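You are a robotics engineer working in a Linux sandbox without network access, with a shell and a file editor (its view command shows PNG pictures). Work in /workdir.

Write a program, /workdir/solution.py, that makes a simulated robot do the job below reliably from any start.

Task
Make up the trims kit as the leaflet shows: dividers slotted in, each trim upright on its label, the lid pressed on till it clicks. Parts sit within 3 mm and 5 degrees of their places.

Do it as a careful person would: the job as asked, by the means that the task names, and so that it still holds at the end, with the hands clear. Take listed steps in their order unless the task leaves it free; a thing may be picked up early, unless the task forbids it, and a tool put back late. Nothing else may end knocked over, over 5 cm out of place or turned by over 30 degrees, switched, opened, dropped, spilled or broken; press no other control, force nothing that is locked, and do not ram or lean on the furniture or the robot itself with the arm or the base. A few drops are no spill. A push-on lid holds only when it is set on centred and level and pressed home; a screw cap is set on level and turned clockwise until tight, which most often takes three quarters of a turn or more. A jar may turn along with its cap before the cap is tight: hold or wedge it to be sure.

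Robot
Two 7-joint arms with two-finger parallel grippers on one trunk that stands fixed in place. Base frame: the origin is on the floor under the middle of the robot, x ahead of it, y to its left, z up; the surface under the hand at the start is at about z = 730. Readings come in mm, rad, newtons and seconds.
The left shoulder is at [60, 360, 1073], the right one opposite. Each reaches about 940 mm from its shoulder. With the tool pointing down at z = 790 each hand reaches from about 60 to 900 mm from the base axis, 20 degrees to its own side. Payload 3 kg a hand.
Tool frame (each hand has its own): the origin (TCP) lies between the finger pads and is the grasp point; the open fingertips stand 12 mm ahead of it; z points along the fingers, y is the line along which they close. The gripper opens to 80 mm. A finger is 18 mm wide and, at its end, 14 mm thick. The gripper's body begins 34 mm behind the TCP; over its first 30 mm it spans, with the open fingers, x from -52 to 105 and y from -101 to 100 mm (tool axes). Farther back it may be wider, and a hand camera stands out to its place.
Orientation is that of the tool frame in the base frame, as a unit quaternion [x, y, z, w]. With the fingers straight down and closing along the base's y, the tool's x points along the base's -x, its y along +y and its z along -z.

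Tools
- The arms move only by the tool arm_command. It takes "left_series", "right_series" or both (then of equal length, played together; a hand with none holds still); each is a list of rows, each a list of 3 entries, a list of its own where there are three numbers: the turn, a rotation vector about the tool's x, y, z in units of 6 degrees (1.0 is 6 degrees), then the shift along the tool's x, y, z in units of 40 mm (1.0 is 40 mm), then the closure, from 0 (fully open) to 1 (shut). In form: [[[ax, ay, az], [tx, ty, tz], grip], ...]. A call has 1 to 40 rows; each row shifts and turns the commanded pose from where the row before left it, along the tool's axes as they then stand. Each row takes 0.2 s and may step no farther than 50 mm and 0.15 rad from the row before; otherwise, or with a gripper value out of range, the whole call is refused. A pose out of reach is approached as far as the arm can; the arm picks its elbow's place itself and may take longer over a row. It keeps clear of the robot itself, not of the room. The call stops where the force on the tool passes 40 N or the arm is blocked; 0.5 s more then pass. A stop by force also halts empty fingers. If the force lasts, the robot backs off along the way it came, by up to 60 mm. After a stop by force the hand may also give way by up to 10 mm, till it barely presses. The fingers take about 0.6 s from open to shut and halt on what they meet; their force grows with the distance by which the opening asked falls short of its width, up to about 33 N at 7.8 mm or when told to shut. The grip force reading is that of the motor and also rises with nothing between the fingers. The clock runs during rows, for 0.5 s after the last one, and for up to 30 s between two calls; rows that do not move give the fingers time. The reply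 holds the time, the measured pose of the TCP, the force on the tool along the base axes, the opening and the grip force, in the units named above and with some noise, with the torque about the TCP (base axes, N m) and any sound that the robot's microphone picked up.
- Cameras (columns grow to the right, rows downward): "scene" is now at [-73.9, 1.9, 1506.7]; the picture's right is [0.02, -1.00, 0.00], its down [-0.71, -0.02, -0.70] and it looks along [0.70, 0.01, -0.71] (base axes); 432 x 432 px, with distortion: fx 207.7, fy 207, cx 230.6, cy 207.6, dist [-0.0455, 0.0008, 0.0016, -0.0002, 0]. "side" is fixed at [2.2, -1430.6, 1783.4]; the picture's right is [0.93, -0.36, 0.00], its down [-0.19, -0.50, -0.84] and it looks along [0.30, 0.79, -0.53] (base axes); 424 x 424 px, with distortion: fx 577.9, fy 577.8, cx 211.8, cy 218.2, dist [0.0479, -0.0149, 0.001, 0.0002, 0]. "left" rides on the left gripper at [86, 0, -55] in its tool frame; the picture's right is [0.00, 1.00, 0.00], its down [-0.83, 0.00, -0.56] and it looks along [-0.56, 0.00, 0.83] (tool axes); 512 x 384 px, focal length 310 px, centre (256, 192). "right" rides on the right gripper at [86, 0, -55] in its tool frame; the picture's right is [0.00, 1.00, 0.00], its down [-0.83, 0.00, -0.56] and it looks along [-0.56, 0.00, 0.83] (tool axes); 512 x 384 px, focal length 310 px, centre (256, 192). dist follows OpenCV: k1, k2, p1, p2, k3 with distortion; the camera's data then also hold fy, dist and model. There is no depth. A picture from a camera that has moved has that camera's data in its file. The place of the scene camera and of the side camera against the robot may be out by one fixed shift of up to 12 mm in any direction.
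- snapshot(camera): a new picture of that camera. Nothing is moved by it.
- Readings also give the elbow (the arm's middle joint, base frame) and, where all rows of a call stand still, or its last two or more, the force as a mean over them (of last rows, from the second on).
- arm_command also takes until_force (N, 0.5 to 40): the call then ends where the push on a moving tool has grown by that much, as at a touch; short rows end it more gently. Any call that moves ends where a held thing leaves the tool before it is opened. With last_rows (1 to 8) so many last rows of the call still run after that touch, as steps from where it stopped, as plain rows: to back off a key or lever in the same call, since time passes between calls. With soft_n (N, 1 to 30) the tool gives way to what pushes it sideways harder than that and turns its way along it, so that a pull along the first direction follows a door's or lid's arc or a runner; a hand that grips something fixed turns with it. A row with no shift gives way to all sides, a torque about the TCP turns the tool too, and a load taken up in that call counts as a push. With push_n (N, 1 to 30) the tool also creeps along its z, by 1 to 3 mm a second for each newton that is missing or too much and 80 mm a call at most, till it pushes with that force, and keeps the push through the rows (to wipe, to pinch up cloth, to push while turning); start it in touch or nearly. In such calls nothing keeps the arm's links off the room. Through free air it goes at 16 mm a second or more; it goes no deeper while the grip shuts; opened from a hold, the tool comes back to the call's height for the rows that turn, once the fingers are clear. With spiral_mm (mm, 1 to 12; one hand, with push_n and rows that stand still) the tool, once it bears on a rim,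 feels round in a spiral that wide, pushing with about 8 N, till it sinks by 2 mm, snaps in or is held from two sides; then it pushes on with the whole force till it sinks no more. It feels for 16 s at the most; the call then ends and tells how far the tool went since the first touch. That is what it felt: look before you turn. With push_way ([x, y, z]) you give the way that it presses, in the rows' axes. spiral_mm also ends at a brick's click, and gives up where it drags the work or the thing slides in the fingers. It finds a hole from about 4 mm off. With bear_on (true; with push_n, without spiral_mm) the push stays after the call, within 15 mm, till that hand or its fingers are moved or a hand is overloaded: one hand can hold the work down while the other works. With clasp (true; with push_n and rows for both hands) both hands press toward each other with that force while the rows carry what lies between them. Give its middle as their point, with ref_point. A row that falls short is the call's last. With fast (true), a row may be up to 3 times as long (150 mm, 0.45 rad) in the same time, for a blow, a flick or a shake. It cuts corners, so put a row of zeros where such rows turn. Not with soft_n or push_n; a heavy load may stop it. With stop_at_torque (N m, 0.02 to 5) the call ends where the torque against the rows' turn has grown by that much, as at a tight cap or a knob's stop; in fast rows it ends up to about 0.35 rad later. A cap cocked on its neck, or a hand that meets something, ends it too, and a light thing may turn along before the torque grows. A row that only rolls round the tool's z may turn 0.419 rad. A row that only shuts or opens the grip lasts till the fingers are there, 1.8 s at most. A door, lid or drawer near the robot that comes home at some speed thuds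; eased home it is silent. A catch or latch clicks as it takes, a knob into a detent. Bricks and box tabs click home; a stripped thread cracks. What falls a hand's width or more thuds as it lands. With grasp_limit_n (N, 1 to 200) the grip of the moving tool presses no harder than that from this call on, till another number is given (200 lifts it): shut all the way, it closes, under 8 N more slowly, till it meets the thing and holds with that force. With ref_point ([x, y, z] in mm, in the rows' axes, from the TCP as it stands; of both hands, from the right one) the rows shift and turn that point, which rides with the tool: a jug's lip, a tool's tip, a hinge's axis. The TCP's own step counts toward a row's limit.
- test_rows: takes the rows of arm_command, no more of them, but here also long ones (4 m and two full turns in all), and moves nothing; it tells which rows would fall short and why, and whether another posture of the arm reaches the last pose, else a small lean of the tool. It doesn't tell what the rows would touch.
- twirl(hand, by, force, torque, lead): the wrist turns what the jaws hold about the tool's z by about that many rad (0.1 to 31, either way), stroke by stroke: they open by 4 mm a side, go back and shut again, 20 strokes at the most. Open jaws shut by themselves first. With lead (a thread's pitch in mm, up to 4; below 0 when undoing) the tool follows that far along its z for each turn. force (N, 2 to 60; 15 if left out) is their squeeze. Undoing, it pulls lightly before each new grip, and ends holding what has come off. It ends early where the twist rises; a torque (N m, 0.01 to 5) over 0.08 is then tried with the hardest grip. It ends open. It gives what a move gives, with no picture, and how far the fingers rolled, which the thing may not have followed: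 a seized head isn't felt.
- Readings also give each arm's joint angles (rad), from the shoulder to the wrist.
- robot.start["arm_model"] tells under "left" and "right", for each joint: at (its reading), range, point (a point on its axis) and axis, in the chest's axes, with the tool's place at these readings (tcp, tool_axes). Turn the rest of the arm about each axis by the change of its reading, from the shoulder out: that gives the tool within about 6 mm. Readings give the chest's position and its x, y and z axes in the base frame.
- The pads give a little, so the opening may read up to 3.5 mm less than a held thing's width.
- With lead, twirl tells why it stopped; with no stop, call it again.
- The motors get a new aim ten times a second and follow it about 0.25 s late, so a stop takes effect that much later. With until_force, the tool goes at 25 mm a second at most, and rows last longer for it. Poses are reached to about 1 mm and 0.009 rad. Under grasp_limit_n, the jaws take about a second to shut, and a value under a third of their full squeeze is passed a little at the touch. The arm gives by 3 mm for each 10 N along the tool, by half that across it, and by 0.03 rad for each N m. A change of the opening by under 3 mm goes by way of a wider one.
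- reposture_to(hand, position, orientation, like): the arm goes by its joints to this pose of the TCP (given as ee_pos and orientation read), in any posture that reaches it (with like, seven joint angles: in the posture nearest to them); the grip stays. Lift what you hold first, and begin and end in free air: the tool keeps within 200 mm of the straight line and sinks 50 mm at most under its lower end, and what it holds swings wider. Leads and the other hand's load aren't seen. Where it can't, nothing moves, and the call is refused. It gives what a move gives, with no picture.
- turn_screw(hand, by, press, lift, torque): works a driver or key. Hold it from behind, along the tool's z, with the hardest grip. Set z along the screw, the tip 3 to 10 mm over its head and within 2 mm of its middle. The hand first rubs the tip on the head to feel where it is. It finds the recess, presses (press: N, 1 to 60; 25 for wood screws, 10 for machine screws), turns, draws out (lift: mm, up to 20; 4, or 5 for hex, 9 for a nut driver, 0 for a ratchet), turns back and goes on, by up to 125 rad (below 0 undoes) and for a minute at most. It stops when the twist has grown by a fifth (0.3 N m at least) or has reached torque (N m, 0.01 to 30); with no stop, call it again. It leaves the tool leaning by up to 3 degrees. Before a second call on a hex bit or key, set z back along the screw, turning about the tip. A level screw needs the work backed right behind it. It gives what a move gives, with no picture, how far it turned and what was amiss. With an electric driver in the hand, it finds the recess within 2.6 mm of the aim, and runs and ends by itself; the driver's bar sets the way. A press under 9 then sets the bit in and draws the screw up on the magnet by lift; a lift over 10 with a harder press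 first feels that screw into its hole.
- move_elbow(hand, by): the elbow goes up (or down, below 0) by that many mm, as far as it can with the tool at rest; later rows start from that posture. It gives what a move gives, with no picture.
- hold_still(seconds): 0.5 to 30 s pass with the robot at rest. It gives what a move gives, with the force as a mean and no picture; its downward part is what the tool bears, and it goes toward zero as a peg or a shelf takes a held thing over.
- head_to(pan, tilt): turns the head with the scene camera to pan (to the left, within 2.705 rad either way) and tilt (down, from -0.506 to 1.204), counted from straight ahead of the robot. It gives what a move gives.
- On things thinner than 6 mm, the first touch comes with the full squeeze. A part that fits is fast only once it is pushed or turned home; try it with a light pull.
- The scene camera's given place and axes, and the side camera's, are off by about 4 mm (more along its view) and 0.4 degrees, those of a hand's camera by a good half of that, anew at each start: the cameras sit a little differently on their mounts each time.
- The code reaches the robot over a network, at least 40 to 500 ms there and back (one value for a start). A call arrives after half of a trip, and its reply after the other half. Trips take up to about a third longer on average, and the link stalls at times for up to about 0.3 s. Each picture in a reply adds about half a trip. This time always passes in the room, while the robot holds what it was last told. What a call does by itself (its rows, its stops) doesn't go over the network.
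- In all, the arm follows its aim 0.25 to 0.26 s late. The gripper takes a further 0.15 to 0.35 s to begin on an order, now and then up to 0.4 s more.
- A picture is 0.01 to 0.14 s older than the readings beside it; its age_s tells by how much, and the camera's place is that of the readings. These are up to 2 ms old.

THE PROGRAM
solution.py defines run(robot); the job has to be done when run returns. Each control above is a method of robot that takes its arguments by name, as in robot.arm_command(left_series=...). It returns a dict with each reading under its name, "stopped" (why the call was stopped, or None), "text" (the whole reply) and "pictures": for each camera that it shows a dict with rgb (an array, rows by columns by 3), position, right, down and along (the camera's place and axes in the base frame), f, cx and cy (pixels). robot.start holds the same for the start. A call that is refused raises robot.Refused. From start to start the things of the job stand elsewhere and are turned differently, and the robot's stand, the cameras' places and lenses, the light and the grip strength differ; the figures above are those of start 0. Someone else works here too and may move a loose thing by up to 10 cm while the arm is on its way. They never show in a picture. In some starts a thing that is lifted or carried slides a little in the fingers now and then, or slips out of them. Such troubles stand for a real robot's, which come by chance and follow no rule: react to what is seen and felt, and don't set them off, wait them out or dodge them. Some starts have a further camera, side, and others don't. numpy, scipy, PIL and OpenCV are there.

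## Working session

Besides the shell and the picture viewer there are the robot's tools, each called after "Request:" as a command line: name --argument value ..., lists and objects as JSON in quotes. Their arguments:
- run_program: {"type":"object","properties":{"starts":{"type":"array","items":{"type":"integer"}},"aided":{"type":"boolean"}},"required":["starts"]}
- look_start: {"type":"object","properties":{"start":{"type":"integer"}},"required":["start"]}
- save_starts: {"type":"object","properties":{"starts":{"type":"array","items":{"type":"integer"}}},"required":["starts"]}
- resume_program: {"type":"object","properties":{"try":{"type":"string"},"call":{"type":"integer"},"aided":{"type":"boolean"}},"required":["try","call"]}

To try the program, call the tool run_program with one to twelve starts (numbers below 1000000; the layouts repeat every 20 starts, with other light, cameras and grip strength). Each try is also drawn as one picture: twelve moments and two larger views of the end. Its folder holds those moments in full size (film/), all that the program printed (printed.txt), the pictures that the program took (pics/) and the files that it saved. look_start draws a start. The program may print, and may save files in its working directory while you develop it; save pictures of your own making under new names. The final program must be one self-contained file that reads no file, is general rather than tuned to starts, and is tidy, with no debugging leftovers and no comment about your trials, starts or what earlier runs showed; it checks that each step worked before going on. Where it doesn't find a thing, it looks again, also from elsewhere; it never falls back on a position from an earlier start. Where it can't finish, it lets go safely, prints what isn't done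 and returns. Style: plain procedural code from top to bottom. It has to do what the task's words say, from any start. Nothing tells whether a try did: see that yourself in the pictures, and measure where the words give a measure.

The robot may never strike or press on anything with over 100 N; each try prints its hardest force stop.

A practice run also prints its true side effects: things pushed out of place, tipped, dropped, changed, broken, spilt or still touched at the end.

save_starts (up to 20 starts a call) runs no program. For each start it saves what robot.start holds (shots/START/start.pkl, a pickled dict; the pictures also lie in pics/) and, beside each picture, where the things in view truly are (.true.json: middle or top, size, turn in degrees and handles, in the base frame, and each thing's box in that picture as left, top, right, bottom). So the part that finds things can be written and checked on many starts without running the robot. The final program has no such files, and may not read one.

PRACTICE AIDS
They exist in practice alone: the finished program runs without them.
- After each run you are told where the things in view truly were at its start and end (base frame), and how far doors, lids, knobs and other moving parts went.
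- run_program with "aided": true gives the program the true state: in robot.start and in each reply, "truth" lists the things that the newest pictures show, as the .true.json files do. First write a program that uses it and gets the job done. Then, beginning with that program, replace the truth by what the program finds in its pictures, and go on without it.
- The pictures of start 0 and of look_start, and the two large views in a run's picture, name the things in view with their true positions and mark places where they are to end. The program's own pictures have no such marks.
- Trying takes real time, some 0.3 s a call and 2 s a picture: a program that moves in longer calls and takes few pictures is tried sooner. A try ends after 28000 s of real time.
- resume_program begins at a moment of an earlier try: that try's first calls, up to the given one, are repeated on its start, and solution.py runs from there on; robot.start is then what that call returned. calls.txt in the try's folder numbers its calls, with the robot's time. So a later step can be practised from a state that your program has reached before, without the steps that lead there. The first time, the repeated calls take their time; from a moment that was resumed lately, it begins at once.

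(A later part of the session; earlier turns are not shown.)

```bash
cd /workdir; cat src/2_vision.py src/3_models.py
```

```text
# ---------------------------------------------------------------- matching models to pictures

# Tones in log units: brightness against the picture, how far that may stray, red over green, blue over yellow.
TONES = {
    "wood": (0.0, 0.8, 0.14, -0.31), "board": (0.1, 0.8, 0.17, -0.43), "cream": (0.5, 0.5, 0.05, -0.2),
    "white": (0.5, 0.55, 0.015, -0.05), "grey": (0.1, 0.7, 0.005, -0.01), "case": (-0.1, 0.8, -0.05, 0.1),
    "black": (-0.75, 0.5, 0.005, -0.01), "green": (-0.2, 0.7, -0.75, -0.15), "blue": (-0.2, 0.7, -0.17, 0.78),
    "red": (-0.2, 0.7, 1.1, -0.42), "pink": (0.2, 0.7, 0.58, -0.05), "purple": (-0.1, 0.7, 0.33, 0.46),
    "orange": (0.0, 0.7, 0.64, -0.86), "yellow": (0.1, 0.8, 0.18, -1.14),
}
# An upright face is darker than a level one and takes colour from the table.
SIDE_SHADE = np.float32([-0.58, 0.045, -0.1])


def edge(start, end, faces=(Z, Z), pitch=6.0):
    """Marks along a straight edge: place, direction and the normals of the two faces that meet there."""
    start, end = np.array(start, float), np.array(end, float)
    length = np.linalg.norm(end - start)
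    count = max(2, round(length / pitch))
    return [(start + (i + 0.5) / count * (end - start), (end - start) / length, *faces) for i in range(count)]


def outline(x0, x1, y0, y1, z, top=Z, pitch=6.0):
    """The four edges of a level rectangle, seen from the side of `top` or from outside."""
    return (edge((x0, y0, z), (x1, y0, z), (top, -Y), pitch) + edge((x0, y1, z), (x1, y1, z), (top, Y), pitch)
            + edge((x0, y0, z), (x0, y1, z), (top, -X), pitch) + edge((x1, y0, z), (x1, y1, z), (top, X), pitch))


def spokes(count, start=0.0, end=360.0):
    angles = np.radians(start + (np.arange(count) + 0.5) / count * (end - start))
    return np.c_[np.cos(angles), np.sin(angles), 0 * angles]


def ring(radius, z, top, count=24, side=True):
    return [(radius * d + z * Z, np.cross(Z, d), top, d if side else top) for d in spokes(count)]


def model(edges, spots, turned=False, most=(200, 48)):
    """Edge marks, and spots of (place, normal, tone); a turned part always shows the camera its +x side.

    It comes with a sketch of itself that has fewer marks, for quick rough matching, and that with a rougher one."""
    place, way, face_a, face_b = (np.array(column, np.float32) for column in zip(*edges))
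    tones = np.array([TONES[spot[2]] for spot in spots], np.float32)
    spot_place, spot_face = (np.array([spot[i] for spot in spots], np.float32) for i in (0, 1))
    points, faces = np.r_[place, spot_place, place + way], (np.r_[face_a, spot_face], np.r_[face_b, spot_face])
    keenness = np.r_[np.full(len(place), 20), np.full(len(spots), 2.5)].astype(np.float32)[:, None]
    planes = [keenness * np.c_[face, -(face * points[:len(face)]).sum(axis=1)] for face in faces]
    sketch = most and model(thinned(edges, most[0]), thinned(spots, most[0] // 3), turned, most[1:])
    return SimpleNamespace(count=len(place), points=points, tones=tones, turned=turned, faces=faces, planes=planes, sketch=sketch)


def thinned(marks, count):
    return [marks[i] for i in np.argsort(np.arange(len(marks)) * 0.618034 % 1)[:count]]


def tones_of(rgb):
    r, g, b = cv2.split(np.log(cv2.GaussianBlur(rgb.astype(np.float32), (0, 0), 0.8) + 6))
    return np.dstack([(r + g + b) / 3, r - g, b - (r + g) / 2])


def edge_field(rgb):
    """At each pixel, how clearly an edge runs there, as a vector at twice the angle of the edge's normal."""
    smooth = cv2.GaussianBlur(rgb.astype(np.float32), (0, 0), 0.7)
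    smooth /= cv2.GaussianBlur(smooth.mean(axis=2), (0, 0), 7)[..., None] + 25
    gx, gy = (cv2.Scharr(smooth, cv2.CV_32F, *order) / 32 for order in ((1, 0), (0, 1)))
    mix = np.array([[0.58, 0.58, 0.58], [1.4, -1.4, 0.0], [-0.8, -0.8, 1.6]], np.float32)
    gx, gy = cv2.transform(gx, mix), cv2.transform(gy, mix)
    energy = cv2.GaussianBlur((gx * gx + gy * gy).sum(axis=2), (0, 0), 2.2) + 0.022 ** 2
    return np.dstack([(gx * gx - gy * gy).sum(axis=2), (2 * gx * gy).sum(axis=2)]) / (2 * energy[..., None])


def pixels(view, points):
    local = (points - view.eye) @ view.axes.T
    return view.centre + view.focal * local[..., :2] / np.maximum(local[..., 2:], 1.0)


def develop(view, wood):
    """Add the picture's tones, with the wood's as the yardstick, and its edges."""
    tones = tones_of(view.rgb)
    tones -= np.float32([np.percentile(tones[..., 0], 60), *(wood - TONES["wood"][2:])])
    view.tones, view.field = np.dstack([tones, np.ones_like(tones[..., 0])]), edge_field(view.rgb)
    return view


def hide(view, blockers):
    """A copy of the view, ready for matching, in which convex things, given by their corners, count as unseen."""
    clear = view.tones[..., 3].copy()
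    for corners in blockers:
        cv2.fillConvexPoly(clear, cv2.convexHull(pixels(view, corners).clip(-9999, 9999).astype(np.int32)), 0)
    field = view.field * clear[..., None]
    layers = [np.dstack([cv2.GaussianBlur(field, (0, 0), blur) * np.hypot(1, blur), clear]) for blur in (0.4, 1.3, 2.8, 5.5)]
    maps = dict(tones=np.dstack([view.tones[..., :3], clear]), edges=[(4096 * layer).astype(np.int16) for layer in layers])
    return SimpleNamespace(**{**vars(view), **maps})


def likeness(seen, tones):
    """From 0 to 1; a tone may vary more in how full it is than in its hue."""
    light, stray, a, b = np.moveaxis(np.asarray(tones, np.float32), -1, 0)
    full = np.hypot(a, b)
    paler = ((seen[..., 1] * a + seen[..., 2] * b) / full - full) / (0.09 + 0.25 * full)
    hue = (seen[..., 2] * a - seen[..., 1] * b) / (full * (0.06 + 0.12 * full))
    dimness = 1 + 1.5 * np.maximum(0, -light - 0.3)
    return 1 / (1 + 0.5 * (((seen[..., 0] - light) / stray) ** 2 + (paler ** 2 + hue ** 2) / dimness ** 2)) ** 2


def match(views, shape, places, turns, blur):
    """For each of many poses: how well the model's edges and its tones agree with the views, and how much is seen."""
    sums = np.zeros((4, len(places)))
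    n, marks = shape.count, len(shape.faces[0])
    for view in views:
        frames = turns
        eye = np.einsum("kij,ki->kj", frames, view.eye - places)
        if shape.turned:
            frames = frames @ rotation(np.outer(np.arctan2(eye[:, 1], eye[:, 0]), Z))
            eye = np.c_[np.hypot(eye[:, 0], eye[:, 1]), 0 * eye[:, 2], eye[:, 2]]
        eye = (np.c_[eye, np.ones(len(eye))] / np.linalg.norm(eye, axis=1)[:, None]).astype(np.float32)
        facing = np.maximum(*(eye @ plane.T for plane in shape.planes)).clip(0, 1)
        local = ((view.axes @ frames).astype(np.float32).reshape(-1, 3) @ shape.points.T).reshape(len(places), 3, -1)
        local += ((places - view.eye) @ view.axes.T).astype(np.float32)[..., None]
        scale = np.float32(view.focal) / np.maximum(local[:, 2], 1)
        u, v = (local[:, i] * scale + np.float32(view.centre[i]) for i in (0, 1))
        du, dv = u[:, marks:] - u[:, :n], v[:, marks:] - v[:, :n]
        seen = cv2.remap(view.edges[blur], u[:, :n].copy(), v[:, :n].copy(), cv2.INTER_LINEAR)
        along = (seen[..., 0] * (dv * dv - du * du) - seen[..., 1] * (2 * du * dv)) / (du * du + dv * dv + 1e-9)
        sums[0] += (along * facing[:, :n]).sum(axis=1) / 4096
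        sums[1] += (seen[..., 2] * facing[:, :n]).sum(axis=1) / 4096
        seen = cv2.remap(view.tones, u[:, n:marks].copy(), v[:, n:marks].copy(), cv2.INTER_LINEAR)
        weight = seen[..., 3] * facing[:, n:]
        upright = 1 - (frames[:, 2] @ shape.faces[0][n:].T).clip(0, 1).astype(np.float32)
        sums[2] += (likeness(seen[..., :3] - upright[..., None] * SIDE_SHADE, shape.tones) * weight).sum(axis=1)
        sums[3] += weight.sum(axis=1)
    return sums[0] / (sums[1] + 0.06 * n), sums[2] / (sums[3] + 0.1 * (marks - n)), sums[1] / n


def merit(edges, tones):
    return edges + 0.6 * tones


def polish(views, shape, pose, spread, frame=np.eye(3), blurs=(2, 2, 2, 1, 1, 1, 1, 0, 0, 0, 0, 0, 0, 0), crowd=160):
    """The best pose near `pose`, by an evolving random search; `spread` is in mm and degrees along and about `frame`."""
    free = np.flatnonzero(spread)
    basis = np.diag(np.r_[spread[:3], np.radians(spread[3:])])[free] @ np.kron(np.eye(2), frame.T)
    mean, shape_of_search = np.zeros(len(free)), np.eye(len(free))
    rank = np.log(crowd // 8 + 0.5) - np.log(np.arange(1, crowd // 8 + 1))
    rank /= rank.sum()
    in_sight = match(views, shape, pose[0][None], pose[1][None], 0)[2][0]
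    for blur in blurs:
        steps = CHANCE.multivariate_normal(0 * mean, shape_of_search, crowd)
        moves = (mean + steps) @ basis
        edges, tones, share = match(views, shape.sketch if blur else shape, pose[0] + moves[:, :3], rotation(moves[:, 3:]) @ pose[1], blur)
        worth = merit(edges, tones) * np.minimum(1, share / (0.9 * in_sight + 1e-6)) - 0.002 * ((mean + steps) ** 2).sum(axis=1)
        best = steps[np.argsort(-worth)[:len(rank)]]
        mean = mean + rank @ best
        shape_of_search = 0.25 * shape_of_search + 0.75 * (best.T * rank) @ best
    move = mean @ basis
    p, R = pose[0] + move[:3], rotation(move[3:]) @ pose[1]
    edges, tones, share = (float(value[0]) for value in match(views, shape, p[None], R[None], blurs[-1]))
    return SimpleNamespace(p=p, R=R, edges=edges, tones=tones, share=share, merit=merit(edges, tones), quality=edges * tones)


# ---------------------------------------------------------------- the things of the job

BOARD = TABLE + 8
CASE_FLOOR, DIVIDER_TOP, RIM = TABLE + 6, TABLE + 46, TABLE + 52
CELL_X, CELL_Y = (-91.7, -30.5, 30.5, 91.7), 33.8
SLOTS = (-61.0, 0.0, 61.0)
# The places in the dividers' rack, from the middle of its board; the long one comes first.
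RACK = ((-125, 0), (-92, 60), (-62, -60), (-32, 60))
# In the leaflet's order: the trim, its make, its colour, and the column and row of its label.
KIT = [("needle tube", "tube", "green", 3, 1), ("blue spool", "spool", "blue", 2, 1),
       ("red spool", "spool", "red", 1, 1), ("white spool", "spool", "white", 0, 1),
       ("press stud tin", "tin", "grey", 3, -1), ("orange button pot", "pot", "orange", 2, -1),
       ("size label roll", "roll", "yellow", 1, -1), ("elastic roll", "roll", "black", 0, -1)]
SPARES = [("pink spool", "spool", "pink"), ("purple button pot", "pot", "purple")]
# Radius, height, height of the cap, radii of the foot, the body and the top face, and circles drawn on that face.
MAKES = {"spool": (14, 38, 2.1, 14, 13.3, 14.1, (3.2,)), "tube": (12, 39, 9.4, 10.3, 11.2, 11.8, ()),
         "pot": (17, 36, 6.2, 14.7, 16.2, 17, (11,)), "roll": (17, 30, 0, 17, 17, 17, (5.8, 8)),
         "tin": (17, 28, 8.9, 16.1, 16.7, 15.9, ())}


def new_thing(name, half, shape, rests, **more):
    """`rests` lists how it can lie: the tilt about its y axis in degrees and the height of its middle."""
    facts = dict(p=None, R=None, supports=(TABLE, BOARD), yaw_range=180.0, seeds=6000, two_ended=False,
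                 lost=False, home=False, views=[])
    return SimpleNamespace(name=name, half=np.array(half, float), shape=shape, rests=rests, **{**facts, **more})


def trim_thing(name, make, colour, cell):
    radius, height, cap, foot, body, face, circles = MAKES[make]
    top = height / 2
    two_ended = make in ("spool", "roll")
    side_tone = {"tube": "white", "pot": "grey", "tin": None}.get(make, colour)
    edges, spots = [], []
    for d in spokes(2, -160, 160):
        edges += edge(body * d - (top - 2) * Z, body * d + (top - cap - 1) * Z, (X, X), 3)
    for end in (1, -1):
        full = end > 0 or two_ended
        edges += ring(face if full else foot, end * top, end * Z, 28)
        edges += [mark for circle in circles if full for mark in ring(circle, end * top, end * Z, 10, False)]
        tone = "white" if make == "spool" else colour if full else "grey"
        spots += [((max(circles, default=0) + face) / 2 * d + end * top * Z, end * Z, tone)
                  for d in spokes(10 if full and make != "spool" else 2)]
        if make == "spool":
            marks = 4 if colour == "white" else 16
            edges += [(radius * d + end * (top - cap) * Z, np.cross(Z, d), end * Z, end * Z) for d in spokes(marks, -65, 65)]
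            edges += [(12.8 * d + end * (top - cap) * Z, np.cross(Z, d), -end * Z, -end * Z) for d in spokes(marks, -60, 60)]
    if make == "tin":
        edges += ring(radius, top - 1, Z, 28)
    if make in ("tube", "pot"):
        edges += [(radius * d + (top - cap) * Z, np.cross(Z, d), d, d) for d in spokes(10, -80, 80)]
        spots += [(radius * d + (top - cap / 2) * Z, d, colour) for d in spokes(6, -60, 60)]
    if side_tone:
        spots += [(body * d + z * Z, d, side_tone) for d in spokes(3, -50, 50)
                  for z in np.linspace(7 - top, top - cap - 7, 4 if two_ended else 2)]
    rests = [(0, top), (90, radius)]
    in_cell = model([mark for mark in edges if mark[0][2] > top - 12], [spot for spot in spots if spot[0][2] > top - 12], True)
    hull = np.concatenate([(radius + 2) * spokes(12) + end * (top + 2) * Z for end in (1, -1)])
    return new_thing(name, (radius, radius, top), model(edges, spots, True), rests, seeds=2500, two_ended=two_ended,
                     colour=colour, cell=cell, in_cell=in_cell, width=2 * radius, opaque=[hull])


def case_shape(slots):
    """The case as it looks with dividers in these slots."""
    edges = outline(-125, 125, -69, 69, 26) + outline(-122.1, 122.1, -66.1, 66.1, 26)
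    edges += outline(-125, 125, -69, 69, -26, -Z, 12)
    spots = [(mark[0], Z, "case") for mark in outline(-123.5, 123.5, -67.5, 67.5, 26, pitch=25)]
    for _, _, colour, column, row in KIT:
        x, y = (column - 1.5) * 61.05, row * 33.85
        edges += outline(x - 24.9, x + 24.9, y - 25.65, y + 25.65, -19.6, pitch=16 if slots else 8)
        spots += [((x + a, y + b, -19.6), Z, colour) for a in (-15, 15) for b in (-17, 0)]
    for x, yaw in slots:
        along, across = (118 * X, Y) if yaw == 0 else (62 * Y, X)
        ends = [np.array([x, 0, 20]) + side * along for side in (1, -1)]
        edges += [mark for side in (1.6, -1.6) for mark in edge(ends[0] + side * across, ends[1] + side * across, pitch=9)]
        spots += [(mark[0], Z, "cream") for mark in edge(*ends, pitch=20)]
    return model(edges, spots)


def divider_thing(name, half_length, notches, slot):
    edges = [mark for y in (1.45, -1.45) for mark in edge((4 - half_length, y, 20), (half_length - 4, y, 20))]
    for side in (1, -1):
        edges += edge((4 - half_length, side * 1.5, -19.6), (half_length - 4, side * 1.5, -19.6), (side * Y, side * Y), 12)
        for x, z, face, pitch in ((half_length - 3.2, 20, Z, 0.3), (half_length, 17, side * X, 0.5), (half_length, -17, side * X, 0.5)):
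            edges += edge((side * x, -1.1, z), (side * x, 1.1, z), (face, face), pitch)
        edges += [mark for y in (1, -1) for mark in
                  edge((side * half_length, y * 1.5, -14), (side * half_length, y * 1.5, 16), (y * Y, y * Y), 4)]
        edges += [mark for x in notches for mark in edge((x + side * 4.1, -1.1, 20), (x + side * 4.1, 1.1, 20), pitch=0.4)]
        # Marks set crosswise count against a fit whose top edges run on past its end.
        edges += [(np.array([side * (half_length + x), y, 20]), Y, Z, Z) for x in range(5, 35, 5) for y in (1.45, -1.45)]
    spots = [(mark[0], Z, "cream") for mark in edge((3 - half_length, 0, 20), (half_length - 3, 0, 20), pitch=8)]
    return new_thing(name, (half_length, 1.5, 20), model(edges, spots), [(0, 20)], supports=(BOARD,), seeds=12000,
                     slot=slot, width=3, opaque=[block(-half_length - 2, min(half_length, 60), -3, 3, -21, 21)])


def lid_thing():
    edges = outline(-127.5, 127.5, -71.5, 71.5, -7.2, pitch=8) + outline(-127.5, 127.5, -71.5, 71.5, -14, -Z, 8)
    edges += [(p, way, -out, -out) for p, way, _, out in outline(-125.5, 125.5, -69.5, 69.5, -14, pitch=8)]
    edges += outline(-29.4, 29.4, -7.55, 7.55, 13, pitch=2.5) + outline(-30, 30, -8, 8, -1, -Z, 3)
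    edges += [mark for x in (1, -1) for y in (1, -1) for mark in edge((x * 29.5, y * 7.6, 0), (x * 29.5, y * 7.6, 12), (x * X, y * Y), 4)]
    spots = [((x, y, 14), Z, "case") for x in np.linspace(-26, 26, 7) for y in (-4, 4)]
    return new_thing("lid", (127.5, 71.5, 14), model(edges, spots), [(0, 14)], supports=(TABLE, BOARD, RIM), width=16,
                     opaque=[block(-32, 32, -9, 9, -3, 15)])


def board_thing():
    spots = [((x, y, 4), Z, "board") for x in (-130, -45, 45, 130) for y in (-120, -40, 40, 120)]
    shape = model(outline(-145, 145, -135, 135, 4, pitch=8), spots)
    return new_thing("board", (145, 135, 4), shape, [(0, 4)], supports=(TABLE,), yaw_range=6.0, seeds=10000)


def leaflet_thing():
    corners = [(-40, -210, 150), (-40, -210, -150), (-40, 210, -150), (-40, 210, 150)]
    edges = [mark for a, b in zip(corners, corners[1:]) for mark in edge(a, b, (-X, -X), 8)]
    spots = [((-40, y, z), -X, "white") for y in np.linspace(-200, 200, 12) for z in (-142, -120, -60, 0)]
    return new_thing("leaflet", (40, 210, 150), model(edges, spots), [(28, 114)], supports=(TABLE,), yaw_range=6.0)


def distance_to(thing, points):
    """How far the points lie outside the thing, in mm; below zero inside it."""
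    local = np.abs((points - thing.p) @ thing.R)
    if thing.shape.turned:
        beyond = np.stack([np.hypot(local[..., 0], local[..., 1]), local[..., 2]], axis=-1) - thing.half[1:]
    else:
        beyond = local - thing.half
    return np.linalg.norm(beyond.clip(0), axis=-1) + beyond.max(axis=-1).clip(None, 0)


def hull_of(trim):
    return trim.p + trim.opaque[0] @ trim.R.T


def showing(views, thing, p):
    """The views whose frame the thing at p reaches into."""
    return [view for view in views if (np.abs(pixels(view, p) - view.centre)
            < view.centre + view.focal * thing.half.max() / np.linalg.norm(p - view.eye)).all()]


def tilt_of(R):
    return np.degrees(np.arccos(np.clip(R[2, 2], -1, 1)))


def nearest_eye(views, p):
    return min((view.eye for view in views), key=lambda eye: np.linalg.norm(p - eye))


def rest_on(views, thing, fit, tilt, height):
    """The fit again, with the thing held to that tilt and its middle to that height."""
    heading = fit.R[:, 2] if tilt else fit.R[:, 0]
    R = rotation(Z * np.arctan2(heading[1], heading[0])) @ rotation(Y * np.radians(tilt))
    ray = fit.p - nearest_eye(views, fit.p)
    turn = 0 if thing.shape.turned and tilt != 90 else 40 / thing.half.max()
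    return polish(views, thing.shape, (fit.p + ray * (height - fit.p[2]) / ray[2], R), (1, 1, 0, 0, 0, turn),
                  blurs=(1, 1, 1, 0, 0, 0, 0, 0), crowd=80)


def propped(views, lid, fit, count=4000):
    """For each of some heights, the likeliest pose of the lid with its handle on the same sight line and a side or end propped up."""
    supports = CHANCE.choice(lid.supports, count)
    slopes = CHANCE.choice([(34, 0), (0, 22), (4, 0)], count) * CHANCE.uniform(-1, 1, (count, 1)) * (supports < RIM)[:, None]
    angles = np.c_[slopes, np.full(count, np.degrees(np.arctan2(fit.R[1, 0], fit.R[0, 0])))]
    turns = Rotation.from_euler("xyz", CHANCE.normal(angles, (1, 1, 2)), degrees=True).as_matrix()
    eye = nearest_eye(views, fit.p)
    ray = fit.p + 10 * fit.R[:, 2] - eye
    heights = supports + np.abs(turns[:, 2]) @ lid.half + 10 * turns[:, 2, 2]
    places = eye + np.outer((heights - eye[2]) / ray[2], ray) - 10 * turns[..., 2] + CHANCE.normal(0, 2.5, (count, 3))
    worth = merit(*match(views, lid.shape.sketch, places, turns, 3)[:2])
    bands = np.digitize(places[:, 2], TABLE + np.array([28, 40, 58]))
    return [(places[i], turns[i]) for i in (np.argmax(worth + 9 * (bands == band)) for band in range(4))]


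def slide_about(views, thing, pose, spread):
    """A fit on the level, and a second one if the thing looks likelier farther along its length, where its edges repeat."""
    fit = polish(views, thing.shape, pose, spread, crowd=120)
    places = fit.p + np.outer(np.arange(-25, 26), fit.R[:, 0])
    best = places[merit(*match(views, thing.shape, places, np.tile(fit.R, (len(places), 1, 1)), 1)[:2]).argmax()]
    if np.linalg.norm(best - fit.p) < 3:
        return [fit]
    return [fit, polish(views, thing.shape, (best, fit.R), np.array(spread) / 3, blurs=(1, 1, 1, 0, 0, 0, 0, 0), crowd=80)]


def refit(views, thing, pose, loose=3.0):
    """Fits of the thing near the given pose; those in which it has only slid, or rests flat, count for more."""
    turn = min(8.0, 35 * loose / thing.half.max())
    slid = [] if thing.shape.turned else slide_about(views, thing, pose, (loose, loose, 0, 0, 0, turn))
    if len(thing.supports) == 1:
        return slid
    tip = turn if thing.shape.turned else 1.5
    spread, blurs = (loose, loose, loose, tip, tip, 0 if thing.shape.turned else turn), (2,) * 4 + (1,) * 5 + (0,) * 9
    fits = [polish(views, thing.shape, pose, spread, pose[1], blurs)]
    if not thing.shape.turned:
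        fits += [polish(views, thing.shape, seed, spread, seed[1], blurs) for seed in propped(views, thing, fits[0])]
    for fit in fits:
        if fit.R[2, 2] < (0 if thing.two_ended else -0.7):
            fit.R = fit.R @ rotation(np.pi * X)
        askew = min(abs(tilt_of(fit.R) - tilt) for tilt, _ in thing.rests)
        fit.quality *= 0.75 if thing.shape.turned and askew < 11 else 0.88
    best = max(fits, key=lambda fit: fit.merit)
    return slid + fits + [rest_on(views, thing, best, tilt, support + height) for tilt, height in thing.rests for support in thing.supports
                          if abs(tilt_of(best.R) - tilt) < 35 and abs(support + height - best.p[2]) < 14]


def in_work_area(p):
    return (np.abs(p[..., :2] - (660, 0)) < (380, 720)).all(axis=-1)


def guesses(view, thing, others):
    """Poses that put some spot of the thing onto a pixel of its tone."""
    shape, tones = thing.shape, view.tones[1::2, 1::2].reshape(-1, 4)
    rows, columns = np.mgrid[1:view.tones.shape[0]:2, 1:view.tones.shape[1]:2].reshape(2, -1)
    spots = CHANCE.integers(len(shape.tones), size=len(tones))
    lit = tones[:, :3] - shape.turned * CHANCE.random((len(tones), 1), np.float32) * SIDE_SHADE
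    fitting = likeness(lit, shape.tones[spots]) * tones[:, 3] > np.maximum(0.35, likeness(tones, TONES["wood"]))
    rays = np.c_[(np.c_[columns, rows][fitting] - view.centre) / view.focal, np.ones(fitting.sum())] @ view.axes
    ground = view.eye + rays * (TABLE + 22 - view.eye[2]) / np.minimum(rays[:, 2:], -1e-3)
    wanted = in_work_area(ground)
    for other in others:
        wanted[wanted] = distance_to(other, ground[wanted]) > (14 if other.half[2] > 22 else 2)
    if wanted.sum() < 4:
        return np.zeros((0, 3)), np.zeros((0, 3, 3))
    pick = CHANCE.choice(np.flatnonzero(wanted), min(thing.seeds, thing.seeds * wanted.sum() // 150))
    rests = thing.rests + ([thing.rests[0], (22, thing.rests[0][1])] if shape.turned else [])
    tilts, heights = np.array(rests, float)[CHANCE.integers(len(rests), size=len(pick))].T
    yaws = CHANCE.uniform(-thing.yaw_range, thing.yaw_range, len(pick))
    turns = Rotation.from_euler("yz", np.c_[tilts, yaws], degrees=True).as_matrix()
    arms = turns @ shape.points[shape.count + spots[fitting][pick], :, None]
    levels = CHANCE.choice(thing.supports, len(pick)) + heights + arms[:, 2, 0]
    return view.eye + rays[pick] * ((levels - view.eye[2]) / rays[pick, 2])[:, None] - arms[..., 0], turns


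def apart(thing, pose, other_pose):
    """Whether two poses of a thing are too far from each other to be the same find."""
    return (np.abs((other_pose[0] - pose[0]) @ pose[1]) > 0.7 * thing.half + 6).any()


def wood_share(views, p, radius):
    """How much of a circle round p looks like bare wood, in the view that shows most of it so."""
    circle = np.r_[p[:2], TABLE + 4] + radius * spokes(24)
    shares = [0.0]
    for view in views:
        u, v = pixels(view, circle).astype(np.float32).T[:, None]
        seen = cv2.remap(view.tones, u.copy(), v.copy(), cv2.INTER_LINEAR)[0]
        shares.append(((likeness(seen, TONES["wood"]) > 0.3) * seen[:, 3]).sum() / max(seen[:, 3].sum(), 12))
    return max(shares)


def plausible(views, thing, p, others):
    """Whether the thing can be at p: at a height where it may rest, and not within another thing."""
    heights = [height for _, height in thing.rests]
    return (in_work_area(p) and TABLE + min(heights) - 5 < p[2] < max(thing.supports) + max(heights) + 14
            and all(distance_to(other, p) > 6 for other in others)
            and (not thing.shape.turned or wood_share(views, p, 45) > 0.25))


def search(views, thing, others, leads=10):
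    """Where the thing may be in these views, away from the other things."""
    if thing.shape.turned:
        views = [hide(view, [hull_of(other) for other in others if other.shape.turned and (other.p - view.eye) @ view.axes[2] > 30])
                 for view in views]
    found = []
    for view in views:
        places, turns = guesses(view, thing, others)
        for shape, keep in ((thing.shape.sketch.sketch, 300), (thing.shape, 100)) if len(places) else ():
            edges, tones, share = match([view], shape, places, turns, 2 + (thing.half[1] > 60))
            worth = (edges + 0.1) * tones * np.minimum(1, share / 0.25)
            best = np.argsort(-worth)[:keep]
            worth, places, turns = worth[best], places[best], turns[best]
        found += zip(worth, places, turns) if len(places) else []
    starts = []
    for _, p, R in sorted(found, key=lambda lead: -lead[0]):
        if (len(starts) < leads and sum(not apart(thing, start, (p, R)) for start in starts) < 4
                and plausible(views, thing, p, others)):
            starts.append((p, R))
    turn = min(15.0, 200 / thing.half.max())
    spread = (4, 4, 3, turn, turn, 0) if thing.shape.turned else (6, 6, 0, 0, 0, turn)
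    rough = [polish(showing(views, thing, p), thing.shape, (p, R), spread, R if thing.shape.turned else np.eye(3),
                    blurs=(3, 3, 2, 2, 2, 1, 1, 1), crowd=64) for p, R in starts]
    chosen = []
    for lead in sorted(rough, key=lambda one: -one.quality):
        if len(chosen) < max(2, leads // 5) and all(apart(thing, pose, (lead.p, lead.R)) for pose in chosen):
            chosen.append((lead.p, lead.R))
    fits = [fit for pose in chosen for fit in refit(showing(views, thing, pose[0]) or views, thing, pose, 2.0)]
    return [fit for fit in fits if plausible(views, thing, fit.p, others)]
```

```bash
cd /workdir; cat src/4_room.py
```

```text
# ---------------------------------------------------------------- keeping clear of things

def block(x0, x1, y0, y1, z0, z1, pitch=1000.0):
    """Points on the surface of a box; just its corners unless a pitch is given."""
    spans = ((x0, x1), (y0, y1), (z0, z1))
    grid = np.stack(np.meshgrid(*(np.linspace(a, b, 2 + int(abs(b - a) / pitch)) for a, b in spans)), axis=-1).reshape(-1, 3)
    return grid[(grid[:, :, None] == np.array(spans)).any(axis=(1, 2))]


def finger_blocks(gap, margin=0.0, pitch=1000.0):
    parts = ((9, 14.3, -5, TIP), (10, 21, -16, -5), (12, 26, -34, -16))
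    return [block(-half - margin, half + margin, side * (gap / 2 - margin / 2), side * (gap / 2 + thick + margin),
                  back, front + margin, pitch) for half, thick, back, front in parts for side in (1, -1)]


BODY = np.concatenate([block(-22, 22, -101, 101, -50, -34, 14), block(-32, 32, -103, 103, -100, -50, 22),
                       block(-52, -28, -17, 17, -80, -44, 13), block(70, 107, -22, 22, -85, -46, 13),
                       block(30, 70, -20, 20, -85, -56, 20), block(-48, 48, -48, 48, -250, -100, 45)])


def hand_points(gap, load=None):
    """Points on the hand and on what it holds, in the tool frame."""
    parts = [BODY, *finger_blocks(gap, pitch=8.0)]
    if load:
        (a, b, c) = load.thing.half
        parts.append(load.p + block(-a, a, -b, b, -c, c, max(a, b) / 5 + 6) @ load.R.T)
    return np.concatenate(parts)


def standing_about(job, *but):
    """The things outside the case whose place is known, other than these and the one in the hand."""
    left_out = (*but, job.load and job.load.thing)
    return [thing for thing in job.things
            if thing.p is not None and not thing.lost and not thing.home and all(thing is not one for one in left_out)]


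def clearance(things, points, places, turns):
    """For each tool pose, how far the points stay from the table and the things."""
    world = (places[:, None] + points @ turns.transpose(0, 2, 1)).astype(np.float32)
    room = world[..., 2].min(axis=1) - TABLE
    for thing in things:
        near = np.flatnonzero(distance_to(thing, places) < 260)
        low = world[near, :, 2].min(axis=0, initial=np.inf) < thing.p[2] + np.abs(thing.R[2]) @ thing.half + 45
        if low.any():
            room[near] = np.minimum(room[near], distance_to(thing, world[near][:, low]).min(axis=1))
    return room


def take_turn(job, hand):
    """One hand works at a time; the other one gets out of its way."""
    if job.busy not in (None, hand):
        park(job, job.busy)
    job.busy = hand


def travel(job, hand, p, R):
    """Go up, across above everything and down to the pose."""
    take_turn(job, hand)
    start = tool(job, hand)
    load = job.load if job.load and job.load.hand == hand else None
    points = hand_points(gap_of(job, hand), load)
    for height in range(835, 1000, 25):
        over_start, over_goal = (np.r_[place[:2], max(height, place[2])] for place in (start[0], p))
        across = line(hand, (over_start, start[1]), (over_goal, R), 32.0 if load else 44.0)
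        places, turns = (np.array(column) for column in zip(*across))
        lowest = (places[:, 2:] + turns[:, 2] @ points.T).min()
        if lowest > RIM + 12 and clearance(standing_about(job), points, places, turns).min() > 12:
            break
    up = line(hand, start, (over_start, start[1]), 25.0) if over_start[2] > start[0][2] else []
    down = line(hand, (over_goal, R), (p, R), 25.0) if over_goal[2] > p[2] else []
    play(job, {hand: up + across + down})


def elbow_swing(job, hand):
    return abs(job.reply[hand + "_joint angles"][2])


def park(job, hand):
    """Take the hand aside and, if its elbow has wandered round, give the arm its easy posture again."""
    travel(job, hand, PARKED[hand], DOWN)
    if elbow_swing(job, hand) > 0.7 and np.linalg.norm(tool(job, hand)[0] - PARKED[hand]) < 50:
        with suppress(job.robot.Refused):
            job.reply = job.robot.reposture_to(hand=hand, position=PARKED[hand].tolist(), orientation=[0, 1, 0, 0], like=PARKED_JOINTS)
    job.busy = None


# ---------------------------------------------------------------- looking

def aim_view(job, view):
    """Give the view its camera's place, from the tool's pose and the camera's mount as far as it is known."""
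    (p, R), mount = view.tool, job.mount[view.hand]
    view.eye = p + R @ (CAMERA_PLACE + mount[:3])
    view.axes = CAMERA_AXES @ (R @ rotation(np.radians(mount[3:]))).T
    return view


def photograph(job, hand):
    picture = job.robot.snapshot(camera=hand)["pictures"][hand]
    rgb = np.asarray(picture["rgb"])
    return aim_view(job, SimpleNamespace(hand=hand, rgb=rgb, focal=picture["f"], centre=(np.array(rgb.shape[1::-1]) - 1) / 2,
                                         tool=tool(job, hand), gap=gap_of(job, hand)))


def prepare(job, view, target=None):
    """Make the picture ready for matching, without the fingers, their load and trims that may hide the target."""
    blockers = finger_blocks(view.gap, 2.5)
    if job.load and job.load.hand == view.hand and target is not job.load.thing:
        blockers += [job.load.p + corners @ job.load.R.T for corners in job.load.thing.opaque]
    blockers = [view.tool[0] + corners @ view.tool[1].T for corners in blockers]
    if target and not (job.load and target is job.load.thing):
        blockers += [hull_of(other) for other in standing_about(job, target) if other.shape.turned
                     and 30 < (other.p - view.eye) @ view.axes[2] < (target.p - view.eye) @ view.axes[2]]
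    return hide(develop(view, job.wood[view.hand]), blockers)


def look(job, hand, target=None):
    return prepare(job, photograph(job, hand), target)


def survey(job):
    """Pictures of the whole table from both hands."""
    if job.busy:
        park(job, job.busy)
    views = []
    for x, pitch, right_y, left_y in ((420, 15, -480, 160), (420, 15, -160, 480), (560, 10, 0, 570),
                                      (560, 10, -320, 280), (710, 0, -480, 160), (710, 0, -160, 480)):
        goals = {hand: (np.array([x, y, 985.0]), turned(Y, pitch) @ DOWN) for hand, y in zip(HANDS, (left_y, right_y))}
        play(job, {hand: line(hand, tool(job, hand), goal, 44.0) for hand, goal in goals.items()})
        views += [photograph(job, hand) for hand in HANDS]
    play(job, {hand: line(hand, tool(job, hand), (PARKED[hand], DOWN), 44.0) for hand in HANDS})
    for hand in HANDS:
        middles = [tones_of(view.rgb)[60:260, 60:450, 1:].reshape(-1, 2) for view in views if view.hand == hand]
        job.wood.setdefault(hand, np.median(np.concatenate(middles), axis=0))
    job.survey = [prepare(job, view) for view in views]
    return job.survey


def look_at(job, hand, target, distance, wrist=0.0, slant=15.0):
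    """A picture of the target from about that far, with the wrist turned and the sight line slanted by about so many degrees."""
    leans = np.radians([(a, b) for a in range(-36, 37, 9) for b in range(-36, 37, 9) if np.hypot(a, b) < 42])
    options = [(attitude(easy_yaw(hand, target) + np.radians(wrist * share), lean), distance + more,
                (1 - share) * 90 + np.degrees(np.linalg.norm(lean)) * 0.6 + more / 4)
               for lean in leans for share in (1, 0.6, 0) for more in (0, 50, 110)]
    turns, distances, cost = (np.array(column) for column in zip(*options))
    sight = turns @ CAMERA_AXES[2]
    places = target - sight * distances[:, None] - turns @ CAMERA_PLACE
    cost += np.abs(np.degrees(np.arccos(-sight[:, 2])) - slant)
    usable = np.flatnonzero(within_reach(hand, places, turns, 10) & (places[:, 2] > RIM + 55) & (places[:, 2] < 1030))
    points = hand_points(gap_of(job, hand), job.load if job.load and job.load.hand == hand else None)
    for i in usable[np.argsort(cost[usable])][:40]:
        if clearance(standing_about(job), points, places[i:i + 1], turns[i:i + 1])[0] > 30 and arm_can(job, hand, [(places[i], turns[i])]):
            travel(job, hand, places[i], turns[i])
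            return [look(job, hand)]
    return []


def convincing(job, views, thing, fit, doubt=0.0):
    """Whether the fit is good, and no trim of the same make has tones that suit it better by more than `doubt`."""
    rivals = [match(views, other.shape, fit.p[None], fit.R[None], 0)[1][0] - doubt for other in job.things
              if other is not thing and other.shape.turned and np.array_equal(other.half, thing.half)]
    return fit.edges > 0.36 and fit.tones > max([0.22] + rivals) and fit.share > 0.12


def borne_out(job, thing, fit):
    """False if the fit has the lid cut into the case, or a trim tilted or at the wrong height where it has only one level to rest on."""
    if thing is job.lid:
        return distance_to(job.case, fit.p + block(-125, 125, -69, 69, -3, -3, 20) @ fit.R.T).min() > -4
    if not thing.shape.turned or any(board.p is None for board in job.boards):
        return True
    beyond = min((np.abs((fit.p - board.p) @ board.R) - board.half)[:2].max() for board in job.boards)
    level = BOARD if beyond < 0 else TABLE
    return abs(beyond) < 25 or any(abs(tilt_of(fit.R) - tilt) < 4 and abs(fit.p[2] - level - height) < 2 for tilt, height in thing.rests)


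def recognise(job, thing, views):
    """Bring the thing's pose up to date from these views, wherever it is in them; False if it isn't there."""
    def best():
        return max(fits, key=lambda fit: fit.quality * (1 if borne_out(job, thing, fit) else 0.7))

    near = showing(views, thing, thing.p) if thing.p is not None and not thing.lost else []
    fits = [fit for fit in refit(near, thing, (thing.p, thing.R)) if convincing(job, near, thing, fit, 0.1)] if near else []
    if not fits or np.linalg.norm(best().p - thing.p) > (6 if thing.shape.turned else 2.5):
        may_lie_on = job.case if thing is job.lid and thing.lost else None
        others = [other for other in standing_about(job, thing, may_lie_on) if (other.name == "board") == (thing.name == "board")]
        fits += [fit for fit in search(views, thing, others) if convincing(job, showing(views, thing, fit.p), thing, fit)]
    if not fits:
        return False
    # One view leaves the lid's height and tilt unsure, so earlier ones count too while it has not moved.
    if thing is job.lid and near and np.linalg.norm(best().p - thing.p) < 6 and abs(best().R[:, 0] @ thing.R[:, 1]) < 0.035:
        views = showing(thing.views + views, thing, thing.p)
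        fits = refit(views, thing, (thing.p, thing.R))
    thing.p, thing.R, thing.lost, thing.views = best().p, best().R, False, views
    return True


def find_again(job, hand, thing):
    """Look for a thing that isn't where it was: from above its last place, then all over the table."""
    thing.lost = True
    for wrist in (0, 100, -100) if thing.p is not None else ():
        if recognise(job, thing, look_at(job, hand, thing.p, 310, wrist, 33)):
            return
    if not recognise(job, thing, survey(job)):
        raise Mishap(f"the {thing.name} is nowhere to be seen")


def calibrate(job):
    """Work out how each camera sits on its hand, from how the case appears from several sides."""
    case, views = job.case, list(job.survey)
    for _ in range(3):
        for hand in HANDS:
            for wrist in (100, 0, -100):
                views += look_at(job, hand, case.p - 20 * Z, 220, wrist * SIDE[hand])
        sights = []
        for view in showing(views, case, case.p):
            fit = polish([view], case.shape, (case.p, case.R), (3.5, 3.5, 3, 0.4, 0.4, 0.8), blurs=(3, 3) + (2,) * 4 + (1,) * 4 + (0,) * 12)
            if fit.share > 0.5 and fit.edges > 0.55:
                sights.append((view, view.axes @ (fit.p - view.eye), view.axes @ fit.R, fit.share * 220 / np.linalg.norm(fit.p - view.eye)))

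        def misfit(unknowns):
            job.mount = dict(zip(HANDS, unknowns[:12].reshape(2, 6)))
            p, R = case.p + np.r_[unknowns[12:14], 0], turned(Z, unknowns[14]) @ case.R
            errors = [0.2 * unknowns[:12] / np.tile(np.repeat([2.5, 0.25], 3), 2)]
            for view, seen_p, seen_R, weight in sights:
                aim_view(job, view)
                errors += [weight * (view.eye + seen_p @ view.axes - p), weight * np.degrees(rotvec(view.axes.T @ seen_R @ R.T)) * (1, 1, 2)]
            return np.concatenate(errors)

        solved = least_squares(misfit, np.zeros(15)).x
        errors = misfit(solved)
        counts = [sum(view.hand == hand and not any(view is old for old in job.survey) for view, *_ in sights) for hand in HANDS]
        if np.abs(errors).max() < 1.0 and min(counts) >= 1 and sum(counts) >= 4:
            case.p, case.R = case.p + np.r_[solved[12:14], 0], turned(Z, solved[14]) @ case.R
            for view in job.survey:
                aim_view(job, view)
            return
        job.mount = {hand: np.zeros(6) for hand in HANDS}
        find_again(job, job.busy, case)
        views = []
    raise Mishap("the cameras could not be checked against the case")


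def find_in_rack(job, divider, place):
    """Whether the survey shows the divider at that place of a rack on one of the boards."""
    for board in job.boards:
        if board.p is not None:
            p, R = board.p + board.R @ (*place, 24), board.R @ turned(Z, 90)
            if match(showing(job.survey, divider, p), divider.shape, p[None], R[None], 1)[0][0] > 0.22:
                divider.p, divider.R = p, R
                return True
    return False


def take_stock(job):
    """Find the case, check the cameras on it, and then find everything else, the plainest things first."""
    survey(job)
    if not recognise(job, job.case, job.survey):
        find_again(job, "right", job.case)
    recognise(job, job.leaflet, job.survey)
    calibrate(job)
    for thing in (job.leaflet, job.lid, *job.boards):
        recognise(job, thing, job.survey)
    for divider, place in zip(job.dividers, RACK):
        if not find_in_rack(job, divider, place):
            recognise(job, divider, job.survey)
    for thing in job.things:
        if thing.shape.turned:
            recognise(job, thing, job.survey)
```

```bash
cd /workdir; cat src/5_handling.py
```

```text
# ---------------------------------------------------------------- picking up and putting down

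HOVER = 55.0


def in_case(job, x, y, z):
    return np.r_[(job.case.p + job.case.R @ (x, y, 0))[:2], z]


def nearest_hand(thing):
    return "left" if thing.p is not None and thing.p[1] > 0 else "right"


def best_plan(job, options, hands, ignore=None, load=None):
    """The cheapest option that a hand can reach, from a hover behind it, without touching anything."""
    if not options:
        return None
    places, turns, gaps, cost = (np.array([getattr(option, key) for option in options]) for key in ("p", "R", "gap", "cost"))
    reach = np.array([[hand in option.hands for option in options] & within_reach(hand, places, turns)
                      & within_reach(hand, places - HOVER * turns[..., 2], turns) for hand in hands])
    room = np.zeros(len(options))
    for gap in np.unique(gaps):
        some = np.flatnonzero((gaps == gap) & reach.any(axis=0))
        room[some] = clearance(standing_about(job, ignore), hand_points(gap), places[some], turns[some])
    cost = np.array([cost - 2 * room.clip(0, 14) + 0.06 * degrees_between(turns, tool(job, hand)[1]) + 12 * (hand != job.busy)
                     + 4 * np.abs(twist(hand, places, turns)) + 15 * ~within_reach(hand, places, turns, 20) for hand in hands])
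    cost[~(reach & (room > 2))] = np.inf
    for _ in range(12):
        h, i = np.unravel_index(cost.argmin(), cost.shape)
        if np.isinf(cost[h, i]):
            break
        if arm_can(job, hands[h], [(places[i] - HOVER * turns[i][:, 2], turns[i]), (places[i], turns[i])]):
            options[i].hand = hands[h]
            return options[i]
        cost[h, (degrees_between(turns, turns[i]) < 12) & (np.linalg.norm(places - places[i], axis=1) < 70)] = np.inf
    return None


def option(p, R, gap, cost=0.0, hands=HANDS, **more):
    return SimpleNamespace(p=p, R=R, gap=gap, cost=cost, hands=hands, **{"other_end": False, "endwise": False, "direct": False, **more})


def hover_over(job, thing, grasps):
    """Choose a grasp and hover behind it until a fresh look finds the thing where that grasp expects it; None if there is no grasp."""
    last = None
    for _ in range(7):
        if thing.lost or thing.p is None:
            find_again(job, nearest_hand(thing), thing)
            last = None
        plan = best_plan(job, grasps(job, thing), HANDS, ignore=thing)
        if not plan:
            return None
        if last and last.hand == plan.hand and np.linalg.norm(plan.p - last.p) < 14 and degrees_between(plan.R, last.R) < 20:
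            return plan
        travel(job, plan.hand, plan.p - HOVER * plan.R[:, 2], plan.R)
        set_gap(job, plan.hand, plan.gap)
        thing.lost = not recognise(job, thing, [look(job, plan.hand, thing)])
        last = plan
    raise Mishap(f"the {thing.name} could not be pinned down")


def grasp(job, thing, plan):
    """From the hover, take the thing and lift it; job.load then tells how it sits in the hand."""
    hand, back = plan.hand, -HOVER * plan.R[:, 2]
    width = 2 * thing.half[2] if plan.endwise else thing.width
    set_gap(job, hand, plan.gap)
    glide(job, hand, plan.p + 0.65 * back, plan.R)
    if not steer(job, hand, plan.p, plan.R, until_force=4) and np.linalg.norm(tool(job, hand)[0] - plan.p) > 2.5:
        shift(job, hand, back)
        raise Mishap(f"the fingers met something on the way to the {thing.name}")
    set_gap(job, hand, 0)
    if not max(0.5 * width, width - 4.5) < gap_of(job, hand) < width + 2:
        set_gap(job, hand, plan.gap)
        shift(job, hand, back)
        raise Mishap(f"the fingers did not close on the {thing.name}")
    p, R = tool(job, hand)
    held_R = R.T @ thing.R @ turned(X, 180 * plan.other_end)
    if plan.endwise:
        square = turned(X, -90 * np.sign(held_R[1, 2]))
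    else:
        square = turned(Y, np.degrees(np.arctan2(-held_R[0, 2], -held_R[2, 2]))) @ DOWN @ turned(Z, 180 * (held_R[1, 1] < 0))
    job.load = SimpleNamespace(hand=hand, thing=thing, p=R.T @ (thing.p - p) * (1, 0, 1), R=square, width=width, plan=plan)
    shift(job, hand, 12 * Z, 4.0)


def feel_load(job, view):
    """Measure from the picture how a trim really sits between the fingers."""
    load = job.load
    if not load.thing.shape.turned:
        return
    p, R = view.tool
    views = [prepare(job, view, load.thing)]
    fits = [polish(views, load.thing.shape, (p + R @ load.p, R @ load.R), (1.5 * loose, 0.3, 1.5 * loose, 0, 2.5 * loose, 0), R,
                   (3, 3, 2, 2, 2, 2) + (1,) * 7) for loose in (0.4, 1.5, 3.5)]
    fit = max(fits, key=lambda one: one.merit + 0.08 * (one is fits[0]))
    seen_p, seen_R = R.T @ (fit.p - p), R.T @ fit.R
    if fit.edges > 0.3 and (np.linalg.norm(seen_p - load.p) > 2.5 or degrees_between(seen_R, load.R) > 3):
        load.p, load.R = seen_p, seen_R


def let_go(job, gap):
    """Open the fingers, note where the thing is left and draw back along the tool."""
    load, job.load = job.load, None
    p, R = tool(job, load.hand)
    load.thing.p, load.thing.R = p + R @ load.p, R @ load.R
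    set_gap(job, load.hand, gap)
    start = tool(job, load.hand)
    clear, hover = ((start[0] - far * R[:, 2], R) for far in (21, HOVER))
    play(job, {load.hand: line(load.hand, start, clear, 6.0) + line(load.hand, clear, hover, 20.0)})


def put_back(job):
    """Set the load down where it was taken from."""
    plan = job.load.plan
    travel(job, plan.hand, plan.p + 45 * Z, plan.R)
    glide(job, plan.hand, plan.p - 3 * Z, plan.R, 5.0, until_force=6)
    let_go(job, plan.gap)


def hover_over_case(job, tool_poses):
    """Carry the load over the case until a fresh look finds the case unmoved; then the tool pose to aim for."""
    load = job.load
    for _ in range(5):
        poses = [pose for pose in tool_poses() if within_reach(load.hand, *pose)]
        if not poses:
            put_back(job)
            raise Mishap("the case has got out of reach")
        p, R = min(poses, key=lambda pose: abs(twist(load.hand, *pose) - 0.5 * twist(load.hand, *tool(job, load.hand))))
        lowest = (hand_points(gap_of(job, load.hand), load) @ R[2]).min()
        travel(job, load.hand, np.r_[p[:2], RIM + 12 - lowest], R)
        view = photograph(job, load.hand)
        feel_load(job, view)
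        if not recognise(job, job.case, [prepare(job, view)]):
            find_again(job, load.hand, job.case)
            continue
        aim = min(tool_poses(), key=lambda pose: degrees_between(pose[1], R))
        if np.linalg.norm((aim[0] - p)[:2]) < 10 and degrees_between(aim[1], R) < 5:
            return aim
    raise Mishap("the case could not be pinned down")


def poses_to_set(job, x, y, z, yaw):
    """The two tool poses that put the load level at that place of the case, either way round."""
    turns = [job.case.R @ turned(Z, yaw + half_turn) @ job.load.R.T for half_turn in (0, 180)]
    return [(in_case(job, x, y, z) - R @ job.load.p, R) for R in turns]


def feel_for_seat(job):
    """Bear down lightly with the load and circle until it drops in."""
    hand = job.load.hand
    p, R = tool(job, hand)
    play(job, {hand: [(p, R)] * 2}, push_n=9, spiral_mm=8, push_way=(R.T @ -Z).tolist())


def fingertips_onto(job, hand, top, force, yaws=(0, 90, 180, 270)):
    """Bring the shut fingers straight down on a point until they push with that force; the height where they stop."""
    turns = [job.case.R @ turned(Z, yaw) @ DOWN for yaw in yaws]
    R = min(turns, key=lambda R: degrees_between(R, tool(job, hand)[1]) + 360 * ~within_reach(hand, top + TIP * Z, R))
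    travel(job, hand, np.r_[top[:2], RIM + HOVER], R)
    set_gap(job, hand, 0)
    steer(job, hand, np.r_[top[:2], max(top[2], DIVIDER_TOP) + TIP + 9], R, until_force=5)
    glide(job, hand, top + (TIP - 8) * Z, R, 3.0, until_force=force)
    return tool(job, hand)[0][2] - TIP
```

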